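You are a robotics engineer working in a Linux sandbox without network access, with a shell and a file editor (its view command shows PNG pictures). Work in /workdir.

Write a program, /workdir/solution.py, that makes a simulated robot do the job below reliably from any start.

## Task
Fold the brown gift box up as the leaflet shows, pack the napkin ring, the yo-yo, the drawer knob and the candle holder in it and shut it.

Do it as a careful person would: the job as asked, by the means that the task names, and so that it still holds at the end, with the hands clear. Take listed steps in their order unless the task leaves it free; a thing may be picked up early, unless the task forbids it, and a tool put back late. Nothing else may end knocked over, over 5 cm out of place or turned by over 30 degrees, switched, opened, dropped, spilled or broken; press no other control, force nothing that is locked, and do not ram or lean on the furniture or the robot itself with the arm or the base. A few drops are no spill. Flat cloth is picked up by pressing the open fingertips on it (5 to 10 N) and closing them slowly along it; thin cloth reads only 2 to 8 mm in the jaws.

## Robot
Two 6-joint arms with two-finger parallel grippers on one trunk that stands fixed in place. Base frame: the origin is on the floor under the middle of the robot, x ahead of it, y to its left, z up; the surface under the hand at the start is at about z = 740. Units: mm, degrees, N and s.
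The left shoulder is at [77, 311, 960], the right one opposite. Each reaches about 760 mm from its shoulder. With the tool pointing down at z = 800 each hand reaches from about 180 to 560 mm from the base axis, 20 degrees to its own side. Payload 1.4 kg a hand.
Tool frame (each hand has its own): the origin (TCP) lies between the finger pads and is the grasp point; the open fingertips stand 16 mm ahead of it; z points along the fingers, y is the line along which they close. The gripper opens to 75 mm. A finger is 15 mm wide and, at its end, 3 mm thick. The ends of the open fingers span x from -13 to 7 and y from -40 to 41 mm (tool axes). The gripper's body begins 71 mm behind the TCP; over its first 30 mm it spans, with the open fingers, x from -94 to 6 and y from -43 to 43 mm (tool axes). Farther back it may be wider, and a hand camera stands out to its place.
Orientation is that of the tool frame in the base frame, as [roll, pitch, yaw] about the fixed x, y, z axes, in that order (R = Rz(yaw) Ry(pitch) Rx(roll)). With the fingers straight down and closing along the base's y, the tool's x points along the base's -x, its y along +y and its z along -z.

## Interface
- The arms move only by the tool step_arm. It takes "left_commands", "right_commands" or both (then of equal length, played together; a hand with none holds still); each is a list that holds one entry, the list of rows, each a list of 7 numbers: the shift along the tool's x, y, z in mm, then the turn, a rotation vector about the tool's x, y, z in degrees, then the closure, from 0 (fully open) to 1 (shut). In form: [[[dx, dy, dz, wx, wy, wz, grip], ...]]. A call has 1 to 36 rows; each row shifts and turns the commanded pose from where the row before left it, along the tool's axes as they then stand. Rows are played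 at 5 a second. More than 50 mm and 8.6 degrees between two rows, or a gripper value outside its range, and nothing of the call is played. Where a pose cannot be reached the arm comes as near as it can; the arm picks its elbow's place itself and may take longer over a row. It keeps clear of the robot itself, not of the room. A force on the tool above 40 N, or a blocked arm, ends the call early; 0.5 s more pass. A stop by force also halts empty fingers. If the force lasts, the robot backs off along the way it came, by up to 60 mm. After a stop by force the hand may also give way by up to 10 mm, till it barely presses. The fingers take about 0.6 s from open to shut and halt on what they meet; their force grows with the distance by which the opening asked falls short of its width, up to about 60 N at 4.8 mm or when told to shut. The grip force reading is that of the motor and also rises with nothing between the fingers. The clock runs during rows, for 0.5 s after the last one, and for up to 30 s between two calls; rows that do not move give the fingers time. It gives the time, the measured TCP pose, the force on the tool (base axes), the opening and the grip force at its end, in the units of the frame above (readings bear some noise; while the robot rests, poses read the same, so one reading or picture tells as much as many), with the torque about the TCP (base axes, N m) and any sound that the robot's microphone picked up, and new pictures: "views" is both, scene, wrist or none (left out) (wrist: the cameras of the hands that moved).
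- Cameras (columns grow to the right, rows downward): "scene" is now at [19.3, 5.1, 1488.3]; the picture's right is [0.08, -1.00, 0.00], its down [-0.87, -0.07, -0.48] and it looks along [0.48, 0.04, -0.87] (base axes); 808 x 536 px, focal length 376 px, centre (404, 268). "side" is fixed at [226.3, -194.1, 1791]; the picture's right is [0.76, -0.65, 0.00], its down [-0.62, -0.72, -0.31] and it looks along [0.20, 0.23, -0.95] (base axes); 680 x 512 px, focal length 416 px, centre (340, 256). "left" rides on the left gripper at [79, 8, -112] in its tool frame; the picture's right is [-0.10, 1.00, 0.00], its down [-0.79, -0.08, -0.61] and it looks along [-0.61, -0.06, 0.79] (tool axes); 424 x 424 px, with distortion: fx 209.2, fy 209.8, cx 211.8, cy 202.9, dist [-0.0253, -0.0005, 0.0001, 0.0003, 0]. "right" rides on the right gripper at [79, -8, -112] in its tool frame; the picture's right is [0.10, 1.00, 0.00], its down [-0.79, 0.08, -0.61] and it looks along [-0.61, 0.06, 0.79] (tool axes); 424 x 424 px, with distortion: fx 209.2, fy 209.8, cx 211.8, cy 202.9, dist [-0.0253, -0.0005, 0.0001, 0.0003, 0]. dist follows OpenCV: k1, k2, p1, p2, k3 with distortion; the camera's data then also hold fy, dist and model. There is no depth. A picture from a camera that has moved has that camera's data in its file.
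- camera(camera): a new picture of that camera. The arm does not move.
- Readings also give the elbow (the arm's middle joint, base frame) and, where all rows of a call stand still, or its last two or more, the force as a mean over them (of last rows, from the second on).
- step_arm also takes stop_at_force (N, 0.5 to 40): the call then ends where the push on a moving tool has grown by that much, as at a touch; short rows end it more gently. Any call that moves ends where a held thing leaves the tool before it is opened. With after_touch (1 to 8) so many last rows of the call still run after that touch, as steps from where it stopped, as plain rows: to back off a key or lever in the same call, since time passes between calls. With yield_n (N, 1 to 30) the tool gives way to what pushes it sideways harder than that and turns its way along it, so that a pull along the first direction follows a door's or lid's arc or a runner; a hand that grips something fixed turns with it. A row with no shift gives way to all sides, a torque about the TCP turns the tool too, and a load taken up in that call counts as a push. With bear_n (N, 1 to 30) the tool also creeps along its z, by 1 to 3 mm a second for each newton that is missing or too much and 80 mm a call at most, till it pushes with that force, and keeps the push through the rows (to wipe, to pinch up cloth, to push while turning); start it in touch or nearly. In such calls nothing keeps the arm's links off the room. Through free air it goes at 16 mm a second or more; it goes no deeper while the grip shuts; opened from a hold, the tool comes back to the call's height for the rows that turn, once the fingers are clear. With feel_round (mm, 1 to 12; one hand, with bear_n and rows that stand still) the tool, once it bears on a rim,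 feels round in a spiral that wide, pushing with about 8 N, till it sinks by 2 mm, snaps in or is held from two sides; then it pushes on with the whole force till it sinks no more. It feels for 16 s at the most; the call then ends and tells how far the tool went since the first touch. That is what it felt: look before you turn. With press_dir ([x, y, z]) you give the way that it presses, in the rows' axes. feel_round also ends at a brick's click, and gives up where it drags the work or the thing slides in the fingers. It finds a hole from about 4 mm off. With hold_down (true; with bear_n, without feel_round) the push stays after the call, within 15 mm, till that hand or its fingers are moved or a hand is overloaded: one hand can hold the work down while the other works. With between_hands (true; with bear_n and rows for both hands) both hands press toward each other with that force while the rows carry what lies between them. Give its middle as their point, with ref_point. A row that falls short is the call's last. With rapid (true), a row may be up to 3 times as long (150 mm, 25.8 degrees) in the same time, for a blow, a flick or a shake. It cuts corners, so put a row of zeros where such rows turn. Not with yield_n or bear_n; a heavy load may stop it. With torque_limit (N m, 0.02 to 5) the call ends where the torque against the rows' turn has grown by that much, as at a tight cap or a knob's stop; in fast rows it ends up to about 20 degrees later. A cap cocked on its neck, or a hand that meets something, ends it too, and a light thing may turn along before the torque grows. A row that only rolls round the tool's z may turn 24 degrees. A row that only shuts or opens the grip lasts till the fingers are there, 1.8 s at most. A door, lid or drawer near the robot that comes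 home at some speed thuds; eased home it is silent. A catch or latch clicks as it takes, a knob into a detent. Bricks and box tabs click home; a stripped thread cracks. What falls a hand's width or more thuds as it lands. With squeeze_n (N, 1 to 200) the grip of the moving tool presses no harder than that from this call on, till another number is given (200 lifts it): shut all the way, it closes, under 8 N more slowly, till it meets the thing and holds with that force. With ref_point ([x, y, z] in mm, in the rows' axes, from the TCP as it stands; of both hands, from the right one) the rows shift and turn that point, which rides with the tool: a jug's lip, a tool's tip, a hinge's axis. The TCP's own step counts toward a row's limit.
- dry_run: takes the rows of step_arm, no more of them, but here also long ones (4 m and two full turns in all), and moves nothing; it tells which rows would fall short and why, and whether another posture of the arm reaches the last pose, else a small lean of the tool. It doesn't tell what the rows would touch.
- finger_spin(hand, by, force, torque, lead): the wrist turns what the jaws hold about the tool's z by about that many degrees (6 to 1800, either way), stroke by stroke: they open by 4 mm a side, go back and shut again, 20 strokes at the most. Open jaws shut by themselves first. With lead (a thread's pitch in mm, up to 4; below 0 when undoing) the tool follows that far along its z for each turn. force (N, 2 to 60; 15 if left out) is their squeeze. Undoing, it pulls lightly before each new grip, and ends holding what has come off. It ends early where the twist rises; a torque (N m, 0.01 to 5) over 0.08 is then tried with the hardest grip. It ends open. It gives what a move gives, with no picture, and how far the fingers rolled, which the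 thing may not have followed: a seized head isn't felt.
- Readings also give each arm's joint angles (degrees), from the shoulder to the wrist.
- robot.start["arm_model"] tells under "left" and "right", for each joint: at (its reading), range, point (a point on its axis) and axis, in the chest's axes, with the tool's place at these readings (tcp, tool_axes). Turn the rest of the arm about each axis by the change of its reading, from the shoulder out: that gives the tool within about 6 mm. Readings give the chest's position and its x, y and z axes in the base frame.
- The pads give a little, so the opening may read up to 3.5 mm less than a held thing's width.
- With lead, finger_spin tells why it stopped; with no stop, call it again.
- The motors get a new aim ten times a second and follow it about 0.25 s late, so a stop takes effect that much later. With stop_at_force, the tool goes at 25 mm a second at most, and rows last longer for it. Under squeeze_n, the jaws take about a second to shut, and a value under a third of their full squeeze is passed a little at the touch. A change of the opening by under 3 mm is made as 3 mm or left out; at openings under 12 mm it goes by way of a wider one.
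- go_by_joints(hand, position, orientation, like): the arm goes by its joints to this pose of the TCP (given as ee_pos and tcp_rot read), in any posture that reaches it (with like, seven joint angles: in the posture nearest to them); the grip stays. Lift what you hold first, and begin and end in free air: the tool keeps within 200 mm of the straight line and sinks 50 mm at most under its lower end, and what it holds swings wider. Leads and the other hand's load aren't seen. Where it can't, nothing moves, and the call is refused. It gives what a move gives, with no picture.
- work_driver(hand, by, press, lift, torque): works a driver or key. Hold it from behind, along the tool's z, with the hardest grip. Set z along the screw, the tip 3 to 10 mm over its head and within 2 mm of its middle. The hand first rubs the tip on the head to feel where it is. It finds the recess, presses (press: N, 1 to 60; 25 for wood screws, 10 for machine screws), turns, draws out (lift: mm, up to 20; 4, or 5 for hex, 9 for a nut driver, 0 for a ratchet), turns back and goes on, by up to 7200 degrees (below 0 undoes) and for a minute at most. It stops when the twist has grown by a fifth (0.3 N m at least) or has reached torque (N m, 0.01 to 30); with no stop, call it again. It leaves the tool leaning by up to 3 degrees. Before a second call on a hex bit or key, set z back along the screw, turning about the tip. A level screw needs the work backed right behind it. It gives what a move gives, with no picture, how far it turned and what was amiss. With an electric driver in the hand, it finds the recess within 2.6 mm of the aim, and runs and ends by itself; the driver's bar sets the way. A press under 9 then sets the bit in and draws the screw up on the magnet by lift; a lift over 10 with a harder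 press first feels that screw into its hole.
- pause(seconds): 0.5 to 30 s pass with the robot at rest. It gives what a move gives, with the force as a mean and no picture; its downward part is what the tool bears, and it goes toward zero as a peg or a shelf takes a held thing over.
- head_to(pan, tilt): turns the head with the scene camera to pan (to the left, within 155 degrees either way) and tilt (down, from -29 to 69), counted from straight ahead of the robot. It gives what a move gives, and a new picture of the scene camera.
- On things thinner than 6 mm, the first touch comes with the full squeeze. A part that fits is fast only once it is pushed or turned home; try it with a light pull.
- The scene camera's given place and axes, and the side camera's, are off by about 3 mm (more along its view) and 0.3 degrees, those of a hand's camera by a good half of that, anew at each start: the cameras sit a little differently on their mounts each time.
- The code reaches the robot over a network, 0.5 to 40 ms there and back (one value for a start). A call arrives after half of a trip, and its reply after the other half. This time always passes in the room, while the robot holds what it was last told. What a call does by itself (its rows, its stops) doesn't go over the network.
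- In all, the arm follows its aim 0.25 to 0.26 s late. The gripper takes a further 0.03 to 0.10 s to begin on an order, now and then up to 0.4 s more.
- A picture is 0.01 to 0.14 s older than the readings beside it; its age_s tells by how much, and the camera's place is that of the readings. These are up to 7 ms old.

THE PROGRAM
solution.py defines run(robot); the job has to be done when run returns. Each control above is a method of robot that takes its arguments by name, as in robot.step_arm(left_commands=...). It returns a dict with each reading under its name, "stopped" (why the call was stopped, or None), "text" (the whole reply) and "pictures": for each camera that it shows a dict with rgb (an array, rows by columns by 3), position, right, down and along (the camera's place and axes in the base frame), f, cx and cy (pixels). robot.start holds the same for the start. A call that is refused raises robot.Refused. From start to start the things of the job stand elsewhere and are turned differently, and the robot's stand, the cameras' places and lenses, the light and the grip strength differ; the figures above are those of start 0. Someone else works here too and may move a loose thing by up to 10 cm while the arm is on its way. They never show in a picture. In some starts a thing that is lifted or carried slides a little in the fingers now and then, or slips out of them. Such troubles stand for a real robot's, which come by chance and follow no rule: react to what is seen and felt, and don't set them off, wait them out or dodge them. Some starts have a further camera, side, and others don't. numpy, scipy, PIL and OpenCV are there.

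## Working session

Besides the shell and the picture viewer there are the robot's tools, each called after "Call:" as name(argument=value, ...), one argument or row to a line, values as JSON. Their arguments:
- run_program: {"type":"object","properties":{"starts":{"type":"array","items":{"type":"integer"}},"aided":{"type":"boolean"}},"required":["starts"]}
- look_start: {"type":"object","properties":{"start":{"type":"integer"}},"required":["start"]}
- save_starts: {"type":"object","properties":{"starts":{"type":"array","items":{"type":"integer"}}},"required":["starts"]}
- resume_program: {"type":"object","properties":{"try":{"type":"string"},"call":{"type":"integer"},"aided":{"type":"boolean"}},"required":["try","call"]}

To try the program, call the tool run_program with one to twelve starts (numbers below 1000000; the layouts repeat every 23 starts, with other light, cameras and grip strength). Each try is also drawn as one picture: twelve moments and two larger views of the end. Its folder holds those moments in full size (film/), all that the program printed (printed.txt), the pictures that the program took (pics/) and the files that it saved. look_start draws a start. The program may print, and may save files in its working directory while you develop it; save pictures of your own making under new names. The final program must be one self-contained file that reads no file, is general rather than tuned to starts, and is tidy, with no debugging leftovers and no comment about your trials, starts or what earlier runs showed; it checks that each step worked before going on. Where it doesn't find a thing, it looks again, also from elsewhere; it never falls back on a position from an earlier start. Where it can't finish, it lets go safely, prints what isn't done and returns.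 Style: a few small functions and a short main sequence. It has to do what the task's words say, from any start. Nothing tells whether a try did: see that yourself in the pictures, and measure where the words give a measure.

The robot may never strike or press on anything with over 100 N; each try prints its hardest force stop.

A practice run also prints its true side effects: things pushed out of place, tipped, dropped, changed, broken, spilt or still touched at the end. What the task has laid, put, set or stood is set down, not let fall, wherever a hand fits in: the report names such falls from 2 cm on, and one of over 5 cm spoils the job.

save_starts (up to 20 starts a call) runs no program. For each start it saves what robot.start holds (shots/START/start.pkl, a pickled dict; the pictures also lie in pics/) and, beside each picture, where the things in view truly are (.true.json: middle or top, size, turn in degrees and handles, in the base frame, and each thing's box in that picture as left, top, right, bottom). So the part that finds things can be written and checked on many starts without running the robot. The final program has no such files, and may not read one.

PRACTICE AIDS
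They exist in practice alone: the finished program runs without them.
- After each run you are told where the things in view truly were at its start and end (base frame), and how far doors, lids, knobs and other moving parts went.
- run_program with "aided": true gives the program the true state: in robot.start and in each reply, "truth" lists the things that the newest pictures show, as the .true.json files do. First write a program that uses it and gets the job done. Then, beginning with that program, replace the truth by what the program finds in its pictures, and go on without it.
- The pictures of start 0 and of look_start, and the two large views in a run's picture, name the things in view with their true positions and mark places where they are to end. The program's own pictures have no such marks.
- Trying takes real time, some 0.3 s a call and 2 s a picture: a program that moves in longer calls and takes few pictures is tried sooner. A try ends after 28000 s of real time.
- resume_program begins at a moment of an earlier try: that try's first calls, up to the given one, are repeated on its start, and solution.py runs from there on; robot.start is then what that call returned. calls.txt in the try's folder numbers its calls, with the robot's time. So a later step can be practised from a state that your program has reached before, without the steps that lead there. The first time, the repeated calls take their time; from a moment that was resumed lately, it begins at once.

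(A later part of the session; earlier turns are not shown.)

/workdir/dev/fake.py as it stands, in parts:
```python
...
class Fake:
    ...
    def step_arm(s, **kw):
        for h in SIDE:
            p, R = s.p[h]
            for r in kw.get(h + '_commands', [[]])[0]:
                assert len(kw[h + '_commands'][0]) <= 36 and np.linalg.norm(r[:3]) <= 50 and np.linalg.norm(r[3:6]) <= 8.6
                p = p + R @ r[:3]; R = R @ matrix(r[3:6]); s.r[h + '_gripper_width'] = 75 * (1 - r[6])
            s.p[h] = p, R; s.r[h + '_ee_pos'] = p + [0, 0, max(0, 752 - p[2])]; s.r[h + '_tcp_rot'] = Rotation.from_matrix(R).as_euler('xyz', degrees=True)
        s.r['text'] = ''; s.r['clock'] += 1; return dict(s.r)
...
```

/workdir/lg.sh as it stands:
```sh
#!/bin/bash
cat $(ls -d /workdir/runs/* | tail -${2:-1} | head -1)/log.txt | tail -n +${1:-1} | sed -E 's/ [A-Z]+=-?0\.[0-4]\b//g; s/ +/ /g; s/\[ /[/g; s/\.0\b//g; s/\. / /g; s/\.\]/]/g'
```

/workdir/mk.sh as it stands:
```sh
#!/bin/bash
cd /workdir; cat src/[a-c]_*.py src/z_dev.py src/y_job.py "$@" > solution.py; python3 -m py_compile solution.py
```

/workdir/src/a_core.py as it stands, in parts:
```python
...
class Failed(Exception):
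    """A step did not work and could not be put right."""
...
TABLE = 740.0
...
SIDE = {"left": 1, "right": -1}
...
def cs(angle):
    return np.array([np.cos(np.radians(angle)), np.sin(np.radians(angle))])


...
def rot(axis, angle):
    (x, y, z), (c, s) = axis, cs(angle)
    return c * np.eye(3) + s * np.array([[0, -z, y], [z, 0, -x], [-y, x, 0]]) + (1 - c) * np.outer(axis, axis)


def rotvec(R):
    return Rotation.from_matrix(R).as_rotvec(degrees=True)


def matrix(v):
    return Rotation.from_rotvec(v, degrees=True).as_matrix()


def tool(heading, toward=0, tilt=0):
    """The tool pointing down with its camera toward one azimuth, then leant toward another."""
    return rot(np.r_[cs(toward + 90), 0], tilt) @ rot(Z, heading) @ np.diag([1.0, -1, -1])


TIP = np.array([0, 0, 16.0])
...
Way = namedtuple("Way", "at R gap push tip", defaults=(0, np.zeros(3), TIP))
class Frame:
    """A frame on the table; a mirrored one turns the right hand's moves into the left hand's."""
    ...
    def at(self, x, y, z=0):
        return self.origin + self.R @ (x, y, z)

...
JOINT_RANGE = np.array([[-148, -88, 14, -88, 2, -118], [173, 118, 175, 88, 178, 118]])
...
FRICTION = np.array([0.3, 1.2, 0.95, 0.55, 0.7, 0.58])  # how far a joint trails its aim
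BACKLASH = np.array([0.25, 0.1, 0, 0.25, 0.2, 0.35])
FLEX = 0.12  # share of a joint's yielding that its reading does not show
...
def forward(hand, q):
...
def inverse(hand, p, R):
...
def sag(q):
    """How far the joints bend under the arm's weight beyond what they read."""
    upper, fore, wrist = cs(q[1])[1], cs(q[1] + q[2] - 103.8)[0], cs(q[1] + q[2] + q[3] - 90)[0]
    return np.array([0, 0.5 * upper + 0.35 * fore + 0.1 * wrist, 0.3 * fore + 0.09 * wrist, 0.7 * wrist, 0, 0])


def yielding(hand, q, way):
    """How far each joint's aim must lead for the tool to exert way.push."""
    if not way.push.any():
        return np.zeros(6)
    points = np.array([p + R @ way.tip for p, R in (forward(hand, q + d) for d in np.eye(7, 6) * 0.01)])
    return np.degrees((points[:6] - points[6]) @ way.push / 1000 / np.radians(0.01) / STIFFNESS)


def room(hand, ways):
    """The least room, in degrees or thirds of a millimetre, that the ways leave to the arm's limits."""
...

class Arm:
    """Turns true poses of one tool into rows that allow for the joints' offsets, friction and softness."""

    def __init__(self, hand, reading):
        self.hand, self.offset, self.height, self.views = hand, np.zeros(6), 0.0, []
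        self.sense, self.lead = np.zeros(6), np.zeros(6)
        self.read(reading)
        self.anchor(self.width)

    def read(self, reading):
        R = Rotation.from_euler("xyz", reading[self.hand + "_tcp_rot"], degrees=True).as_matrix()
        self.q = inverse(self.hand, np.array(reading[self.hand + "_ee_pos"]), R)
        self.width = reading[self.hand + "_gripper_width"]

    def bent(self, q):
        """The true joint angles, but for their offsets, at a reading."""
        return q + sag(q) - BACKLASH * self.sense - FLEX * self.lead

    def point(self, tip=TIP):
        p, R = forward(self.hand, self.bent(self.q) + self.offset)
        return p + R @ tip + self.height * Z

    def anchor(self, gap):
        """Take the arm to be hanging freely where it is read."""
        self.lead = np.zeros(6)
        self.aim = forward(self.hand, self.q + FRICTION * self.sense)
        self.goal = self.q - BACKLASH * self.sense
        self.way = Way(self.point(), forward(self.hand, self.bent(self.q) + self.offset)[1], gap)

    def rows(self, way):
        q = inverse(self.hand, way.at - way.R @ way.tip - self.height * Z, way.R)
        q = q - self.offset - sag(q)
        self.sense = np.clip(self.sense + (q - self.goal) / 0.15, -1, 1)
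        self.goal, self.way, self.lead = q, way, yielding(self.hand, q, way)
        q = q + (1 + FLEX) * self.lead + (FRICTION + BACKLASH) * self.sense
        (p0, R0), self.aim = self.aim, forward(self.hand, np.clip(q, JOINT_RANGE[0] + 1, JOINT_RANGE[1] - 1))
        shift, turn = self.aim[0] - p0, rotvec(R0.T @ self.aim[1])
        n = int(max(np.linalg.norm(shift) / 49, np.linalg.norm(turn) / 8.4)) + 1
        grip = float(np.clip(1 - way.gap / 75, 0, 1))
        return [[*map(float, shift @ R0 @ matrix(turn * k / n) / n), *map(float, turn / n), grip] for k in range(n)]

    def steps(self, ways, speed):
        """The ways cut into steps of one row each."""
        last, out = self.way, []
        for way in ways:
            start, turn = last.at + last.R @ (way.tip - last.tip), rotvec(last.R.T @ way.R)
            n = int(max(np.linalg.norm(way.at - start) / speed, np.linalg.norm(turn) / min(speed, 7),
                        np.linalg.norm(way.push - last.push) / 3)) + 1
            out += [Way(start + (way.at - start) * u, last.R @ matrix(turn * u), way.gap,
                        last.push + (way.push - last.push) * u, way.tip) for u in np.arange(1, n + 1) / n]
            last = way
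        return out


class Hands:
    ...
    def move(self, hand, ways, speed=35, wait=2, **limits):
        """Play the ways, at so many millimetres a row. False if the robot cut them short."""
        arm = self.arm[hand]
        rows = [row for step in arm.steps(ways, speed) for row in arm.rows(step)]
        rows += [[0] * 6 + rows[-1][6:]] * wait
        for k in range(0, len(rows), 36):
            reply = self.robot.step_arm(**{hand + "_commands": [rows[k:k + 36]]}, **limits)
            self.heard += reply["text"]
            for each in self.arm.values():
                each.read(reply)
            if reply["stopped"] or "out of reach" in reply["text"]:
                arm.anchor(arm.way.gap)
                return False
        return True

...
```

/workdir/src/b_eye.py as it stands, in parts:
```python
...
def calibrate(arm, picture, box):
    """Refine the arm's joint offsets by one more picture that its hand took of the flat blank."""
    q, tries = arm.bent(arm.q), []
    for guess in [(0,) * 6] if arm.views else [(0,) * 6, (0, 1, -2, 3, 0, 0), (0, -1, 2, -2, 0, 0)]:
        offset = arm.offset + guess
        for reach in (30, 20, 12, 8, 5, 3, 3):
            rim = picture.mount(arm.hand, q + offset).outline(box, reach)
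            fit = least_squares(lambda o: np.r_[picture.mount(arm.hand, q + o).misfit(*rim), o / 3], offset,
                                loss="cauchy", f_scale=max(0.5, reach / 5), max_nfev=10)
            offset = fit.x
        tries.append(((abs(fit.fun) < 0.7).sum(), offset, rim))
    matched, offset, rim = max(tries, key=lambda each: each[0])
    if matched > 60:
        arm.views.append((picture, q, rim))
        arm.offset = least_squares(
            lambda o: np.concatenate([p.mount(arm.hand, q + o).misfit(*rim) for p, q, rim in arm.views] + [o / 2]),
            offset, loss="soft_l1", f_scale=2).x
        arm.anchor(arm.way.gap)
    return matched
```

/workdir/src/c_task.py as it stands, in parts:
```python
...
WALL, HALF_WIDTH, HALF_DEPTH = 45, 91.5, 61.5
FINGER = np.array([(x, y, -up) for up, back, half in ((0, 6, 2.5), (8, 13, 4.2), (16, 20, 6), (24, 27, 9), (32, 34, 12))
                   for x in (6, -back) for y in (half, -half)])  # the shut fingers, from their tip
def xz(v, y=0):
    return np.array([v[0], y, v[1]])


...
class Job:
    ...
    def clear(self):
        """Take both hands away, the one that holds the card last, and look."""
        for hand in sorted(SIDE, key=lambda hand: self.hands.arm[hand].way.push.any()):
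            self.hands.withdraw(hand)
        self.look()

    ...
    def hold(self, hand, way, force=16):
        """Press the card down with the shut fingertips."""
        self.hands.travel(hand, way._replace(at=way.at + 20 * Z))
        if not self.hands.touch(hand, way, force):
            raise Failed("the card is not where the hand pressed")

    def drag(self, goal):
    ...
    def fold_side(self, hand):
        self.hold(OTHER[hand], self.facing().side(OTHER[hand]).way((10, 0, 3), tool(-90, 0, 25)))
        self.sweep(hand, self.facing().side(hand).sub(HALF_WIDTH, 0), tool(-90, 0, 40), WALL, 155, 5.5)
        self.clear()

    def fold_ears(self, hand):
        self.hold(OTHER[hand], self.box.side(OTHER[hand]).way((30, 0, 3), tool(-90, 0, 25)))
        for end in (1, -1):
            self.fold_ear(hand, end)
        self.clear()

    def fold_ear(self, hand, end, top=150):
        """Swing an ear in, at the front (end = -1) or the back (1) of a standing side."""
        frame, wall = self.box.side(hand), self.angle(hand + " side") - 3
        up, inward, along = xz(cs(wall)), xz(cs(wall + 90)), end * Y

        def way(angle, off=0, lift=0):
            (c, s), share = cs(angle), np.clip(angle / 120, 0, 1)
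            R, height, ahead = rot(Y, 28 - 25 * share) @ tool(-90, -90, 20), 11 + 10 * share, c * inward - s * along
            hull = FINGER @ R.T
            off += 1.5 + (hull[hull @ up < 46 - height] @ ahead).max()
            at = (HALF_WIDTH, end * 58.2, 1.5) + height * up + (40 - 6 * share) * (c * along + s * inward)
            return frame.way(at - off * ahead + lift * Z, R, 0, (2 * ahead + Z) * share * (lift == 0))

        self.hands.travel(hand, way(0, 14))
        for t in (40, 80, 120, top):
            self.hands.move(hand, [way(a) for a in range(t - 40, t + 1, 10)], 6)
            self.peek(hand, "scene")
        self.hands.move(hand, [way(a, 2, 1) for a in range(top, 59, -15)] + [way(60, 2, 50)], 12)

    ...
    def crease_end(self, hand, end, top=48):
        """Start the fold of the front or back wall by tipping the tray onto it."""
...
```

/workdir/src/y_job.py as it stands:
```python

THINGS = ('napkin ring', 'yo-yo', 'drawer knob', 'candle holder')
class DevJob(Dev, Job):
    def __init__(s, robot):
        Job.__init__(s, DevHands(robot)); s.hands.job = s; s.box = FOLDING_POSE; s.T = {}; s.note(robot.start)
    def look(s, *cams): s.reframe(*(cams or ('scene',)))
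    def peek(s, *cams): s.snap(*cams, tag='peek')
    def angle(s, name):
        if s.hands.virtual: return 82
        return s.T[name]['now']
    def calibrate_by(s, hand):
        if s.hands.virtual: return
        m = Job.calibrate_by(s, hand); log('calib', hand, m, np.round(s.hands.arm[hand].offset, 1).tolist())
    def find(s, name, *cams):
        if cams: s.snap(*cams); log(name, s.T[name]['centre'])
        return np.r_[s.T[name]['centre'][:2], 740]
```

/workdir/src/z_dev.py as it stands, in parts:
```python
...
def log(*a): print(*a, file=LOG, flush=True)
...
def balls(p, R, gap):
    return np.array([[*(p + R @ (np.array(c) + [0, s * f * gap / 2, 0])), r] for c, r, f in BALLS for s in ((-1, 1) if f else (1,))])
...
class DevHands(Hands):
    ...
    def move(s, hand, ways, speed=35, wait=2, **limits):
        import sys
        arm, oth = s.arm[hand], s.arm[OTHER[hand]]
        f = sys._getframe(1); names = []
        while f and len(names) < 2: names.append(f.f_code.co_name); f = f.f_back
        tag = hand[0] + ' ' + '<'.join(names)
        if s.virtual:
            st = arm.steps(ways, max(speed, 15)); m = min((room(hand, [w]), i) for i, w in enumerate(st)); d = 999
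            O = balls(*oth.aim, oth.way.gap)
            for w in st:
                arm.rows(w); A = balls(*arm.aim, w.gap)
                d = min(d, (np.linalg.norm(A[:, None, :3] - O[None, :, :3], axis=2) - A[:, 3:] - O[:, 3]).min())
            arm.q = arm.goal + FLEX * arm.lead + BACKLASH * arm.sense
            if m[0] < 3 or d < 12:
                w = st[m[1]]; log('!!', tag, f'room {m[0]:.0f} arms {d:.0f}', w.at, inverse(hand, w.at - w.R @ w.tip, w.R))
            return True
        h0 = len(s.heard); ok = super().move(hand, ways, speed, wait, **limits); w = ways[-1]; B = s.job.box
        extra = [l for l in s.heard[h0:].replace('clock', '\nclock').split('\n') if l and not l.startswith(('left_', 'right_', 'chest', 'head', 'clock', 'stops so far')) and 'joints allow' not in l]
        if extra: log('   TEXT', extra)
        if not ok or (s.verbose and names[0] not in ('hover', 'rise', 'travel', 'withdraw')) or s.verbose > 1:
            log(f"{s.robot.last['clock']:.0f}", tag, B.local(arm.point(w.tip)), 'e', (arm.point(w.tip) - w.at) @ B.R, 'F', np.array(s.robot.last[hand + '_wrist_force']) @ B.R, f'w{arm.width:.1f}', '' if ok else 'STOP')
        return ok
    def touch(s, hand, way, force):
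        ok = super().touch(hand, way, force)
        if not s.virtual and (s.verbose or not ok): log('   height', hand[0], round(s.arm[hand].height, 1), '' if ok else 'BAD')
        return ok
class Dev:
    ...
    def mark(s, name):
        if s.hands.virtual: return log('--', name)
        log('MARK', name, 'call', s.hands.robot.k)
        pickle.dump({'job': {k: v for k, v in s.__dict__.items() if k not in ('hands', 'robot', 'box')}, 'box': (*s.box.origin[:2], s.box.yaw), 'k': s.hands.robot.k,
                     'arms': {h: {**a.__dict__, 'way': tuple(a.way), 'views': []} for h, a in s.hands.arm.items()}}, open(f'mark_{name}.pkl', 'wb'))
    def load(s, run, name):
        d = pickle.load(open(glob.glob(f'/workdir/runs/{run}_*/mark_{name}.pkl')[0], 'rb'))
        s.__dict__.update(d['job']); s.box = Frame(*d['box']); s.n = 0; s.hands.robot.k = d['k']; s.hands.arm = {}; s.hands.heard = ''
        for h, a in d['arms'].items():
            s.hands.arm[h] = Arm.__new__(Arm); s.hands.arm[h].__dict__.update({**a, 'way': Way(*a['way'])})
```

```bash
cd /workdir; python3 - <<'E'
s=open('src/a_core.py').read()
i=s.index("class Arm:")
s=s[:i]+'''class Arm:
    """Turns true poses of one tool into rows that allow for the joints' offsets, friction and softness."""

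    def __init__(self, hand, reading):
        self.hand, self.offset, self.height, self.views = hand, np.zeros(6), 0.0, []
        self.sense = np.zeros(6)
        self.read(reading)
        self.restart(self.width)

    def read(self, reading):
        R = Rotation.from_euler("xyz", reading[self.hand + "_tcp_rot"], degrees=True).as_matrix()
        self.q = inverse(self.hand, np.array(reading[self.hand + "_ee_pos"]), R)
        self.width = reading[self.hand + "_gripper_width"]

    def restart(self, gap):
        """Go on from where the arm is read, which is now its aim."""
        self.aim, self.lead, self.trim = self.q, np.zeros(6), np.zeros(6)
        self.goal = self.q - BACKLASH * self.sense
        self.way = Way(self.point(), self.pose()[1], gap)

    def bent(self):
        """The true joint angles, but for their offsets."""
        return self.q + sag(self.q) - BACKLASH * self.sense - FLEX * self.lead

    def pose(self):
        p, R = forward(self.hand, self.bent() + self.offset)
        return p + self.height * Z, R

    def point(self, tip=TIP):
        p, R = self.pose()
        return p + R @ tip

    def error(self):
        return self.point(self.way.tip) - self.way.at

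    def joints(self, way):
        q = inverse(self.hand, way.at - way.R @ way.tip - self.height * Z, way.R) - self.offset
        return q - sag(q)

    def settle(self):
        """Take out what the freely hanging arm trails."""
        self.trim = self.aim - self.q - FRICTION * self.sense
        self.goal = self.q - BACKLASH * self.sense

    def rows(self, way):
        q = self.joints(way)
        self.sense = np.clip(self.sense + (q - self.goal) / 0.15, -1, 1)
        self.goal, self.way, self.lead = q, way, yielding(self.hand, q, way)
        p0, R0 = forward(self.hand, self.aim)
        q = q + self.trim + (1 + FLEX) * self.lead + (FRICTION + BACKLASH) * self.sense
        self.aim = np.clip(q, JOINT_RANGE[0] + 1, JOINT_RANGE[1] - 1)
        p1, R1 = forward(self.hand, self.aim)
        shift, turn = p1 - p0, rotvec(R0.T @ R1)
        n = int(max(np.linalg.norm(shift) / 49, np.linalg.norm(turn) / 8.4)) + 1
        grip = float(np.clip(1 - way.gap / 75, 0, 1))
        return [[*map(float, shift @ R0 @ matrix(turn * k / n) / n), *map(float, turn / n), grip] for k in range(n)]

    def steps(self, ways, speed):
        """The ways cut into steps of one row each."""
        last, out = self.way, []
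        for way in ways:
            start, turn = last.at + last.R @ (way.tip - last.tip), rotvec(last.R.T @ way.R)
            n = int(max(np.linalg.norm(way.at - start) / speed, np.linalg.norm(turn) / min(speed, 7),
                        np.linalg.norm(way.push - last.push) / 3)) + 1
            out += [Way(start + (way.at - start) * u, last.R @ matrix(turn * u), way.gap,
                        last.push + (way.push - last.push) * u, way.tip) for u in np.arange(1, n + 1) / n]
            last = way
        return out


class Hands:
    """Moves the two arms along ways."""

    def __init__(self, robot):
        self.robot, self.arm = robot, {hand: Arm(hand, robot.start) for hand in SIDE}
        self.heard, self.lost = "", set()

    def read(self, reply):
        self.heard += reply["text"]
        for arm in self.arm.values():
            arm.read(reply)

    def move(self, hand, ways, speed=35, wait=2, **limits):
        """Play the ways, at so many millimetres a row."""
        arm = self.arm[hand]
        rows = [row for step in arm.steps(ways, speed) for row in arm.rows(step)]
        rows += [[0] * 6 + rows[-1][6:]] * wait
        for k in range(0, len(rows), 36):
            reply = self.robot.step_arm(**{hand + "_commands": [rows[k:k + 36]]}, **limits)
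            self.read(reply)
            if reply["stopped"] or "out of reach" in reply["text"]:
                for each in self.arm.values() if reply["stopped"] else [arm]:
                    each.restart(each.way.gap)
                    self.lost.add(each.hand)
                raise Failed(f"the {hand} arm was stopped")

    def hover(self, hand, way, speed=35):
        """Go to a way in free air, exactly."""
        arm = self.arm[hand]
        self.move(hand, [way], speed)
        for _ in range(2):
            if not 1.5 < np.linalg.norm(arm.error()) < 12:
                break
            arm.settle()
            self.move(hand, [way])

    def touch(self, hand, way, force):
        """Come down on a surface and press on it; this tells the tool's true height."""
        arm, pressing = self.arm[hand], way._replace(push=-force * Z)
        self.move(hand, [way._replace(at=way.at - 2 * Z), pressing._replace(at=way.at - 2 * Z)], 8)
        error = way.at[2] - arm.point(way.tip)[2]
        if abs(error) > 12:
            raise Failed(f"the {hand} hand did not come down where it should")
        arm.height += error
        arm.way, arm.goal = pressing, arm.joints(way)

    def insist(self, hand, most):
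        """Push harder, up to a force, till the tool is where its last way put it."""
        arm = self.arm[hand]
        for _ in range(4):
            way, force = arm.way, np.linalg.norm(arm.way.push)
            lag = -arm.error() @ way.push / force
            if lag < 1 or force >= most:
                break
            self.move(hand, [way._replace(push=way.push / force * min(force + 0.5 + 0.25 * lag, most))])

    def rise(self, hand, height=75):
        """Stop pushing and go straight up to a height above the table."""
        arm = self.arm[hand]
        free = arm.way._replace(push=np.zeros(3))
        if free.at[2] < TABLE + height - 1 or arm.way.push.any():
            self.move(hand, [free, free._replace(at=np.r_[free.at[:2], max(TABLE + height, free.at[2])])], 15)
        arm.trim = np.zeros(6)

    def travel(self, hand, way, height=75):
        """Go up, over to above the way, and down to it."""
        self.rise(hand, height)
        if way.at[2] < TABLE + height:
            self.move(hand, [way._replace(at=np.r_[way.at[:2], TABLE + height])], wait=0)
        self.hover(hand, way, 20)

    def withdraw(self, hand, height=75):
        """Leave the work to the other hand and the cameras."""
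        arm = self.arm[hand]
        away = Way(np.array([330, 330 * SIDE[hand], TABLE + 170]), tool(180), arm.way.gap)
        if np.linalg.norm(arm.way.at - away.at) > 1:
            self.rise(hand, height)
            self.move(hand, [away])
        if hand in self.lost:
            p, R = forward(hand, arm.aim)
            self.read(self.robot.go_by_joints(hand=hand, position=p.tolist(),
                                              orientation=Rotation.from_matrix(R).as_euler("xyz", degrees=True).tolist()))
            self.lost.remove(hand)
'''
open('src/a_core.py','w').write(s)
s=open('src/b_eye.py').read()
s=s.replace("arm.bent(arm.q)","arm.bent()").replace("        arm.anchor(arm.way.gap)\n","        arm.way = Way(arm.point(), arm.pose()[1], arm.way.gap)\n")
open('src/b_eye.py','w').write(s)
s=open('src/c_task.py').read()
s=s.replace('''        if not self.hands.touch(hand, way, force):
            raise Failed("the card is not where the hand pressed")
''','''        self.hands.touch(hand, way, force)
''').replace("self.hands.travel(hand, way(0, 14))","self.hands.travel(hand, way(-15, 12))").replace("WALL, 155, 5.5)","WALL, 148, 5.5)")
s=s.replace('''        for t in (40, 80, 120, top):
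            self.hands.move(hand, [way(a) for a in range(t - 40, t + 1, 10)], 6)
            self.peek(hand, "scene")
''','''        self.hands.move(hand, [way(a) for a in range(-10, top + 1, 10)], 6)
        self.peek(hand, "scene")
''')
open('src/c_task.py','w').write(s)
s=open('src/z_dev.py').read()
s=s.replace("O = balls(*oth.aim, oth.way.gap)","O = balls(*forward(oth.hand, oth.aim), oth.way.gap)").replace("A = balls(*arm.aim, w.gap)","A = balls(*forward(hand, arm.aim), w.gap)")
s=s.replace("h0 = len(s.heard); ok = super().move(hand, ways, speed, wait, **limits); w = ways[-1]; B = s.job.box","""h0 = len(s.heard); w = ways[-1]; B = s.job.box; ok = True
        try: super().move(hand, ways, speed, wait, **limits)
        except Failed as e: ok = False; err = e""")
s=s.replace("('hover', 'rise', 'travel', 'withdraw')","('hover', 'rise', 'travel', 'withdraw', 'insist', 'touch')")
s=s.replace("        return ok\n    def touch","        if not ok: raise err\n    def hover(s, hand, way, speed=35):\n        super().hover(hand, way, speed); e = s.arm[hand].error()\n        if not s.virtual and np.linalg.norm(e) > 3: log('   hover error', hand[0], e @ s.job.box.R)\n    def touch")
s=s.replace("""        ok = super().touch(hand, way, force)
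        if not s.virtual and (s.verbose or not ok): log('   height', hand[0], round(s.arm[hand].height, 1), '' if ok else 'BAD')
        return ok""","""        super().touch(hand, way, force)
        if not s.virtual and s.verbose: log('   height', hand[0], round(s.arm[hand].height, 1))""")
s=s.replace("s.hands.heard = ''","s.hands.heard = ''; s.hands.lost = set()")
s=s.replace("""s.hands.arm[h].__dict__.update({**a, 'way': Way(*a['way'])})""","""s.hands.arm[h].__dict__.update({**a, 'way': Way(*a['way'])})
            if 'trim' not in a: s.hands.arm[h].trim = np.zeros(6); s.hands.arm[h].aim = inverse(h, *a['aim']); s.hands.lost.add(h)""")
open('src/z_dev.py','w').write(s)
E
cat > dev/f2.py <<'E'
def run(robot):
    j = DevJob(robot); H = j.hands; j.load('040','sides')
    for h in SIDE:
        a = H.arm[h]; log(np.round(a.aim - a.q, 2).tolist(), a.sense); H.withdraw(h); log(np.round(a.aim - a.q, 2).tolist(), H.heard[-900:].split('clock')[0][-200:])
    for h in SIDE: j.fold_ears(h)
    j.mark('ears')
    j.crease_end('right',-1); j.clear()
    j.mark('frontcrease')
E
./mk.sh dev/f2.py
```

```text
(no output)
```

Call:
resume_program(
  try="040_start3",
  call=180,
  aided=true,
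)

```text
start 3: the program ran to its end; ended at 421 s after 72 calls; force stops 0; side effects: none; picture: runs/042_start3/film.png
truly, at the start (base frame, mm): brown gift box middle [391.0, -45.0, 741.0], turned -92.0 degrees; napkin ring middle [543.0, 216.0, 754.0], turned -150.0 degrees; brown gift box inside top [393.0, -45.0, 743.0], turned -92.0 degrees; yo-yo middle [321.0, 174.0, 754.0], turned -76.0 degrees; drawer knob middle [587.0, -268.0, 753.0], turned -73.0 degrees; candle holder middle [376.0, -261.0, 753.0], turned 103.0 degrees; brown gift box left front ear middle [308.0, 71.0, 741.0], turned to -0.0 degrees (shut 90.0, open 0.0); brown gift box right front ear middle [301.0, -157.0, 741.0], turned to -0.0 degrees (shut 90.0, open 0.0); brown gift box inner wall middle [256.0, -42.0, 741.0], turned to -0.0 degrees (shut 90.0, open 0.0); brown gift box left side middle [394.0, 69.0, 741.0], turned to 0.0 degrees (shut 90.0, open 0.0); brown gift box wall top middle [281.0, -42.0, 741.0], turned to -0.0 degrees (shut 90.0, open 0.0); brown gift box right side middle [388.0, -159.0, 741.0], turned to 0.0 degrees (shut 90.0, open 0.0); brown gift box front wall middle [307.0, -43.0, 741.0], turned to -0.0 degrees (shut 90.0, open 0.0); brown gift box right back ear middle [472.0, -161.0, 741.0], turned to 0.0 degrees (shut 90.0, open 0.0); brown gift box left back ear middle [478.0, 66.0, 741.0], turned to 0.0 degrees (shut 90.0, open 0.0); brown gift box back wall middle [476.0, -48.0, 741.0], turned to -0.0 degrees (shut 90.0, open 0.0)
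truly, at the end (base frame, mm): brown gift box middle [427.0, 1.0, 742.0], turned -94.0 degrees; napkin ring middle [449.0, 343.0, 754.0], turned -152.0 degrees; brown gift box inside top [429.0, 1.0, 743.0], turned -94.0 degrees; yo-yo middle [335.0, 345.0, 754.0], turned -79.0 degrees; drawer knob middle [560.0, -250.0, 753.0], turned 33.0 degrees; candle holder middle [333.0, -385.0, 753.0], turned 102.0 degrees; brown gift box left front ear middle [356.0, 85.0, 771.0], turned to 51.1 degrees (shut 90.0, open 0.0); brown gift box right side middle [421.0, -94.0, 764.0], turned to 82.6 degrees (shut 90.0, open 0.0); brown gift box left side middle [434.0, 101.0, 762.0], turned to 66.8 degrees (shut 90.0, open 0.0); brown gift box right front ear middle [358.0, -62.0, 767.0], turned to 77.3 degrees (shut 90.0, open 0.0); brown gift box right back ear middle [488.0, -74.0, 767.0], turned to 73.7 degrees (shut 90.0, open 0.0); brown gift box left back ear middle [498.0, 74.0, 772.0], turned to 71.2 degrees (shut 90.0, open 0.0); brown gift box inner wall middle [297.0, 9.0, 767.0], turned to -0.0 degrees (shut 90.0, open 0.0); brown gift box wall top middle [320.0, 7.0, 759.0], turned to 0.0 degrees (shut 90.0, open 0.0); brown gift box front wall middle [344.0, 6.0, 749.0], turned to 20.7 degrees (shut 90.0, open 0.0); brown gift box right lid wing middle [586.0, -113.0, 742.0], turned to 1.2 degrees (shut 90.0, open 0.0)
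truly, parts that move: brown gift box left front ear turns from 90 (shut) to 0 (open) degrees: -0 at the start, -10.5 to 94 on the way, 51.1 at the end; brown gift box right front ear turns from 90 (shut) to 0 (open) degrees: -0 at the start, -10.6 to 149.7 on the way, 77.3 at the end; brown gift box inner wall turns from 90 (shut) to 0 (open) degrees: -0 at the start, -0 to -0 on the way, -0 at the end; brown gift box left side turns from 90 (shut) to 0 (open) degrees: 0 at the start, 0 to 92.3 on the way, 66.8 at the end; brown gift box wall top turns from 90 (shut) to 0 (open) degrees: -0 at the start, -0 to -0 on the way, 0 at the end; brown gift box right side turns from 90 (shut) to 0 (open) degrees: 0 at the start, 0 to 89.6 on the way, 82.6 at the end; brown gift box front wall turns from 90 (shut) to 0 (open) degrees: -0 at the start, -0 to 47.3 on the way, 20.7 at the end; brown gift box right back ear turns from 90 (shut) to 0 (open) degrees: 0 at the start, -10.7 to 142.6 on the way, 73.7 at the end
```

```bash
cd /workdir; ./lg.sh
```

```text
[-0.17, -1.68, 1.29, 0.23, 0.66, -0.67] [-1 -1 1 1 1 -1]
[-0.15, -1.44, 0.95, 0.22, 0.65, -0.55] 
[-0.49, 0.33, 0.2, 0.69, 0.56, -0.85] [-1 -1 1 1 1 -1]
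[-0.3, 0.3, 0.12, 0.63, 0.56, -0.36] 4, 92.3, -6.4]
right_elbow: [113.1, -303.1, 1222.1]
chest position: [0.1, -0, 960.1]
chest axes: [[1, 0, 0], [0, 1, 0], [0, 0, 1]]
head pan, tilt: [-6.2, 60.5]
 height r 5.2
312 l fold_ear<fold_ears [-72 33 26] e [-6 -3 -1] F [2 4 0] w0 
 #0 peek [425, -1, 741] -94 0 LBE=146 LFE=-10 LS=89 RBE=-11 RFE=-11 RS=83
316 l fold_ear<fold_ears [-77 96 67] e [-3 -1 -4] F [1 -0 -2] w0 
 hover error l [-3 -6 -2]
329 l fold_ear<fold_ears [-68 -69 24] e [-3 -34 -1] F [-0 -9 4] w0 
 #1 peek [427, 0, 741] -95 0 LBE=76 LFE=94 LS=92 RBE=-11 RFE=-11 RS=83
333 l fold_ear<fold_ears [-71 -93 70] e [-2 -2 1] F [-1 -1 -2] w0 
 #2 [427, 0, 741] -95 0 LBE=76 LFE=51 LS=84 RBE=-11 RFE=-11 RS=83
 height l 0.2
365 r fold_ear<fold_ears [68 39 30] e [1 4 3] F [-2 3 -0] w0 
 #3 peek [427, 1, 741] -95 0 LBE=73 LFE=51 LS=86 RBE=143 RFE=-11 RS=90
368 r fold_ear<fold_ears [74 98 72] e [0 1 1] F [0 1 -2] w0 
 hover error r [-5 11 7]
381 r fold_ear<fold_ears [68 -33 29] e [4 3 5] F [2 -2 1] w0 
 #4 peek [427, 0, 741] -95 0 LBE=72 LFE=51 LS=87 RBE=74 RFE=150 RS=86
384 r fold_ear<fold_ears [65 -86 73] e [-4 5 4] F [-0 0 -2] w0 
 #5 [427, 0, 741] -95 0 LBE=71 LFE=51 LS=84 RBE=74 RFE=78 RS=82
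MARK ears call 235
 hover error r [2 -3 -1]
406 r pinch<crease_end [96 -29 16] e [2 -4 -2] F [-2 3 2] w2.1 
410 r crease_end<run [96 -58 41] e [2 -8 2] F [-0 -1 9] w2.1 
 #6 peek [399, -1, 787] -95 47 FW=47 LBE=71 LFE=65 RBE=74 RFE=80 RS=82
414 r crease_end<run [96 -26 18] e [2 -1 0] F [2 -4 1] w2.1 
415 r let_go<crease_end [96 -26 18] e [2 -1 0] F [1 -4 0] w2.1 
417 r let_go<crease_end [102 -19 64] e [2 -3 -2] F [1 -1 -2] w30.1 
 #7 [427, 1, 742] -94 0 FW=21 LBE=71 LFE=51 LS=67 RBE=74 RFE=77 RS=83
MARK frontcrease call 252
```

```bash
cd /workdir; python3 - <<'E'
s=open('src/c_task.py').read()
i=s.index("        def way(angle, off=0, lift=0):"); j=s.index("        self.hands.travel(hand, way(-15")
s=s[:i]+'''        R = rot(Y, 25) @ tool(-90, -90, 18)
        hull = FINGER @ R.T

        def way(angle, off=0, lift=0):
            (c, s), share = cs(angle), np.clip(angle / 85, 0, 1)
            height, ahead = 11 + 18 * share, c * inward - s * along
            off += 1.5 + (hull[hull @ up < 46 - height] @ ahead).max()
            at = (HALF_WIDTH, end * 58.2, 1.5) + height * up + (42 - 8 * share) * (c * along + s * inward)
            return frame.way(at - off * ahead + lift * Z, R, 0, np.clip(angle / 50, 0, 3) * ahead * (lift == 0))

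'''+s[j:]
s=s.replace('''self.angle(hand + " side") - 3''','''self.angle(hand + " side") - 5''')
s=s.replace('''        self.hands.move(hand, [way(a) for a in range(-10, top + 1, 10)], 6)
        self.peek(hand, "scene")
''','''        self.hands.move(hand, [way(a) for a in range(-10, 91, 10)], 6)
        self.peek(hand)
        self.hands.move(hand, [way(a) for a in range(100, top + 1, 10)], 6)
        self.peek(hand)
''')
s=s.replace("def fold_ear(self, hand, end, top=150)","def fold_ear(self, hand, end, top=160)")
open('src/c_task.py','w').write(s)
s=open('src/z_dev.py').read()
s=s.replace("e @ s.job.box.R)\n    def touch","e @ s.job.box.R, s.arm[hand].q, np.round(s.arm[hand].aim - s.arm[hand].q, 1).tolist(), s.arm[hand].sense, s.robot.last[hand + '_wrist_force'])\n    def touch")
open('src/z_dev.py','w').write(s)
E
cat > dev/f2.py <<'E'
def run(robot):
    j = DevJob(robot); H = j.hands; j.load('039','creased')
    for h in SIDE: H.withdraw(h)
    j.clear()
    for h in SIDE: j.fold_side(h)
    j.mark('sides')
    for h in SIDE: j.fold_ears(h)
    j.mark('ears')
    j.crease_end('right',-1); j.clear()
    j.mark('frontcrease')
E
./mk.sh dev/f2.py
```

```text
(no output)
```

Call:
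resume_program(
  try="039_start3",
  call=135,
  aided=true,
)

```text
start 3: the program ran to its end; ended at 415 s after 111 calls; force stops 0; side effects: none; picture: runs/043_start3/film.png
truly, at the start (base frame, mm): brown gift box middle [391.0, -45.0, 741.0], turned -92.0 degrees; napkin ring middle [543.0, 216.0, 754.0], turned -150.0 degrees; brown gift box inside top [393.0, -45.0, 743.0], turned -92.0 degrees; yo-yo middle [321.0, 174.0, 754.0], turned -76.0 degrees; drawer knob middle [587.0, -268.0, 753.0], turned -73.0 degrees; candle holder middle [376.0, -261.0, 753.0], turned 103.0 degrees; brown gift box left front ear middle [308.0, 71.0, 741.0], turned to -0.0 degrees (shut 90.0, open 0.0); brown gift box right front ear middle [301.0, -157.0, 741.0], turned to -0.0 degrees (shut 90.0, open 0.0); brown gift box inner wall middle [256.0, -42.0, 741.0], turned to -0.0 degrees (shut 90.0, open 0.0); brown gift box left side middle [394.0, 69.0, 741.0], turned to 0.0 degrees (shut 90.0, open 0.0); brown gift box wall top middle [281.0, -42.0, 741.0], turned to -0.0 degrees (shut 90.0, open 0.0); brown gift box right side middle [388.0, -159.0, 741.0], turned to 0.0 degrees (shut 90.0, open 0.0); brown gift box front wall middle [307.0, -43.0, 741.0], turned to -0.0 degrees (shut 90.0, open 0.0); brown gift box right back ear middle [472.0, -161.0, 741.0], turned to 0.0 degrees (shut 90.0, open 0.0); brown gift box left back ear middle [478.0, 66.0, 741.0], turned to 0.0 degrees (shut 90.0, open 0.0); brown gift box back wall middle [476.0, -48.0, 741.0], turned to -0.0 degrees (shut 90.0, open 0.0)
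truly, at the end (base frame, mm): brown gift box middle [426.0, 4.0, 742.0], turned -90.0 degrees; napkin ring middle [449.0, 343.0, 754.0], turned -152.0 degrees; brown gift box inside top [428.0, 4.0, 743.0], turned -90.0 degrees; yo-yo middle [335.0, 345.0, 754.0], turned -79.0 degrees; drawer knob middle [560.0, -250.0, 753.0], turned 33.0 degrees; candle holder middle [333.0, -385.0, 753.0], turned 102.0 degrees; brown gift box left side middle [426.0, 98.0, 764.0], turned to 84.2 degrees (shut 90.0, open 0.0); brown gift box right front ear middle [345.0, -74.0, 767.0], turned to 36.7 degrees (shut 90.0, open 0.0); brown gift box right side middle [426.0, -91.0, 764.0], turned to 80.5 degrees (shut 90.0, open 0.0); brown gift box left front ear middle [366.0, 70.0, 767.0], turned to 85.2 degrees (shut 90.0, open 0.0); brown gift box left back ear middle [491.0, 74.0, 766.0], turned to 73.7 degrees (shut 90.0, open 0.0); brown gift box right back ear middle [484.0, -66.0, 768.0], turned to 89.0 degrees (shut 90.0, open 0.0); brown gift box front wall middle [342.0, 5.0, 742.0], turned to -0.1 degrees (shut 90.0, open 0.0); brown gift box wall top middle [316.0, 5.0, 742.0], turned to 1.0 degrees (shut 90.0, open 0.0); brown gift box inner wall middle [290.0, 5.0, 743.0], turned to 1.1 degrees (shut 90.0, open 0.0); brown gift box left lid wing middle [592.0, 108.0, 743.0], turned to 1.2 degrees (shut 90.0, open 0.0)
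truly, parts that move: brown gift box left front ear turns from 90 (shut) to 0 (open) degrees: -0 at the start, -25.3 to 163.8 on the way, 85.2 at the end; brown gift box right front ear turns from 90 (shut) to 0 (open) degrees: -0 at the start, -16 to 72.6 on the way, 36.7 at the end; brown gift box inner wall turns from 90 (shut) to 0 (open) degrees: -0 at the start, -0 to 3.5 on the way, 1.1 at the end; brown gift box left side turns from 90 (shut) to 0 (open) degrees: 0 at the start, 0 to 145.6 on the way, 84.2 at the end; brown gift box wall top turns from 90 (shut) to 0 (open) degrees: -0 at the start, -0 to 11.6 on the way, 1 at the end; brown gift box right side turns from 90 (shut) to 0 (open) degrees: 0 at the start, 0 to 142 on the way, 80.5 at the end; brown gift box front wall turns from 90 (shut) to 0 (open) degrees: -0 at the start, -0.1 to 10.2 on the way, -0.1 at the end; brown gift box right back ear turns from 90 (shut) to 0 (open) degrees: 0 at the start, -16 to 171.5 on the way, 89 at the end
```

```bash
cd /workdir; ./lg.sh
```

```text
 #0 [426, -1, 742] -94 0 LS=16 RS=12
 height r 5.3
 hover error l [0 -10 -7] [6 53 89 38 51 1] [0.7, -0.5, -0.5, 0.2, -1.1, 0.6] [1 -0 1 -1 -1 1] [3.3, 0.2, -1.9]
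226 l sweep<fold_side [-139 -5 2] e [-9 -5 1] F [-5 3 0] w0 
232 l sweep<fold_side [-73 -5 24] e [-7 -5 0] F [-8 -4 8] w0 
 #1 peek [425, -1, 741] -94 0 LBE=-25 LFE=-25 LS=146 RS=12
241 l sweep<fold_side [-134 -5 51] e [3 -5 -4] F [0 0 0] w0 
 #2 [425, 0, 742] -94 0 LBE=-10 LFE=-10 LS=84 RS=12
 height l 0
 hover error r [-2 3 1] [5 43 105 22 52 9] [0.5, 0.5, -0.9, 0.9, 0.2, 0.4] [1 0 -1 1 -0 1] [-2.5, -0.7, 0.1]
268 r sweep<fold_side [139 -1 -1] e [8 -1 -2] F [5 -4 2] w0 
274 r sweep<fold_side [68 1 26] e [2 1 2] F [6 -4 7] w0 
 #3 peek [425, 0, 741] -94 0 LBE=-10 LFE=-10 LS=84 RBE=-16 RFE=-16 RS=142
281 r sweep<fold_side [135 -1 53] e [-2 -1 -2] F [-1 3 -1] w0 
 #4 [425, 0, 741] -94 0 LBE=-10 LFE=-10 LS=84 RBE=-3 RFE=-3 RS=81
MARK sides call 183
 hover error r [4 -4 -4] [27 47 90 28 70 30] [-0.4, -1.2, 0.4, -0.7, -0.7, 0.6] [-1 -1 1 -1 -1 0] [3.2, 1.5, -0.9]
 height r 5.4
311 l fold_ear<fold_ears [-68 67 29] e [-4 -3 -8] F [0 5 -2] w0 
 #5 peek [425, 0, 741] -94 0 LBE=93 LS=86 RBE=-3 RFE=-3 RS=81
314 l fold_ear<fold_ears [-81 35 32] e [-8 4 -3] F [1 4 0] w0 
 #6 peek [425, 0, 741] -94 0 LBE=161 LFE=-10 LS=84 RBE=-3 RFE=-3 RS=81
317 l fold_ear<fold_ears [-72 91 78] e [-0 2 -1] F [-0 -1 -1] w0 
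 hover error l [-3 -12 -5] [20 25 139 -7 73 23] [-0.3, 1, 0.2, -1.8, -0.6, -0.4] [-1 1 1 -1 -1 -1] [-0.7, 0.3, 3.3]
325 l fold_ear<fold_ears [-65 -69 35] e [-1 0 -1] F [-1 -4 0] w0 
 #7 peek [425, 0, 741] -94 0 LBE=79 LFE=96 LS=90 RBE=-3 RFE=-3 RS=81
329 l fold_ear<fold_ears [-78 -24 37] e [-3 6 3] F [0 -3 3] w0 
 #8 peek [425, 0, 741] -94 0 LBE=79 LFE=164 LS=89 RBE=-3 RFE=-3 RS=81
332 l fold_ear<fold_ears [-71 -88 79] e [2 2 0] F [1 -0 -2] w0 
 #9 [425, 0, 741] -94 0 LBE=79 LFE=86 LS=83 RBE=-3 RFE=-3 RS=81
 height l 0.2
360 r fold_ear<fold_ears [71 68 32] e [5 -3 -6] F [-1 5 -1] w0 
 #10 peek [425, 0, 741] -94 0 LBE=76 LFE=86 LS=85 RBE=98 RS=84
363 r fold_ear<fold_ears [88 22 26] e [13 -9 -10] F [-3 2 -1] w0 
 #11 peek [425, -1, 741] -94 0 LBE=76 LFE=86 LS=85 RBE=172 RFE=-3 RS=72
366 r fold_ear<fold_ears [75 90 79] e [0 -2 -1] F [-1 -0 -1] w0 
 hover error r [5 -12 7] [24 21 148 -17 78 33] [0.7, 4, 0.1, -4.9, 1.5, 0.1] [1 1 1 -1 1 1] [-5.1, -10.7, 26.2]
375 r fold_ear<fold_ears [80 -79 34] e [8 -9 -8] F [2 -5 -0] w0 
 #12 peek [425, -1, 741] -94 0 LBE=74 LFE=86 LS=85 RBE=90 RFE=40 RS=92
378 r fold_ear<fold_ears [80 -70 34] e [-4 -41 -2] F [2 -10 9] w0 
 #13 peek [425, -1, 741] -94 0 LBE=74 LFE=86 LS=86 RBE=90 RFE=73 RS=92
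382 r fold_ear<fold_ears [81 -91 84] e [0 1 2] F [1 1 -1] w0 
 #14 [425, -1, 741] -94 0 LBE=74 LFE=86 LS=84 RBE=90 RFE=37 RS=81
MARK ears call 231
399 r pinch<crease_end [94 -24 17] e [-0 1 0] F [-0 -1 0] w2.1 
404 r crease_end<run [96 -41 47] e [2 9 9] F [1 3 11] w2.1 
 #15 peek [409, -4, 779] -94 25 FW=10 IW=4 LBE=74 LFE=85 LS=84 RBE=89 RFE=38 RS=81 WT=12
408 r crease_end<run [90 -6 39] e [-4 19 22] F [3 -4 9] w2.1 
409 r let_go<crease_end [90 -6 39] e [-4 19 22] F [2 -3 9] w2.1 
411 r let_go<crease_end [102 -17 66] e [1 -0 -0] F [-0 -1 -2] w30.1 
 #16 [426, 4, 742] -90 0 LBE=74 LFE=85 LS=84 RBE=89 RFE=37 RS=80
MARK frontcrease call 246
```

```bash
cd /workdir; cat > /tmp/e.py <<'E'
exec(open('/workdir/src/a_core.py').read()); exec(open('/workdir/src/b_eye.py').read()); exec(open('/workdir/src/c_task.py').read())
np.set_printoptions(precision=0,suppress=True,linewidth=200)
for x0 in (430,400):
  for end in (-1,1):
    for lean in (0,10,20):
        f=Frame(x0,0,-90); up=xz(cs(80)); hinge=np.array([91.5,end*58.2,1.5])
        def way(t):
            T=rot(Y,10)@rot(Z,end*t)
            return f.way(hinge+T@(0,end*33,21),T@tool(-90*end,-90*end,lean))
        print(x0,end,lean,[(t,int(room('right',[way(t)]))) for t in (0,20,30,40,70,100,130,140,150,160)])
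E
python3 /tmp/e.py
```

```text
430 -1 0 [(0, -25), (20, -1), (30, 9), (40, 19), (70, 42), (100, 50), (130, 46), (140, 46), (150, 46), (160, 46)]
430 -1 10 [(0, -30), (20, -8), (30, 2), (40, 13), (70, 44), (100, 55), (130, 47), (140, 45), (150, 42), (160, 41)]
430 -1 20 [(0, -35), (20, -15), (30, -4), (40, 6), (70, 40), (100, 54), (130, 42), (140, 39), (150, 36), (160, 34)]
430 1 0 [(0, 4), (20, -8), (30, -8), (40, 2), (70, 25), (100, 35), (130, 19), (140, 9), (150, -1), (160, -12)]
430 1 10 [(0, 40), (20, 39), (30, 39), (40, 40), (70, 42), (100, 41), (130, 15), (140, 4), (150, -6), (160, -17)]
430 1 20 [(0, 59), (20, 60), (30, 60), (40, 60), (70, 57), (100, 43), (130, 9), (140, -1), (150, -12), (160, -23)]
400 -1 0 [(0, -21), (20, 1), (30, 12), (40, 22), (70, 32), (100, 46), (130, 44), (140, 42), (150, 41), (160, 40)]
400 -1 10 [(0, -27), (20, -4), (30, 6), (40, 17), (70, 35), (100, 45), (130, 38), (140, 35), (150, 33), (160, 31)]
400 -1 20 [(0, -33), (20, -12), (30, -1), (40, 9), (70, 37), (100, 44), (130, 32), (140, 29), (150, 26), (160, 24)]
400 1 0 [(0, 29), (20, 27), (30, 27), (40, 28), (70, 33), (100, 41), (130, 21), (140, 11), (150, 0), (160, -10)]
400 1 10 [(0, 48), (20, 49), (30, 49), (40, 49), (70, 48), (100, 47), (130, 17), (140, 6), (150, -4), (160, -15)]
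400 1 20 [(0, 61), (20, 62), (30, 64), (40, 67), (70, 62), (100, 45), (130, 11), (140, 0), (150, -10), (160, -21)]
```

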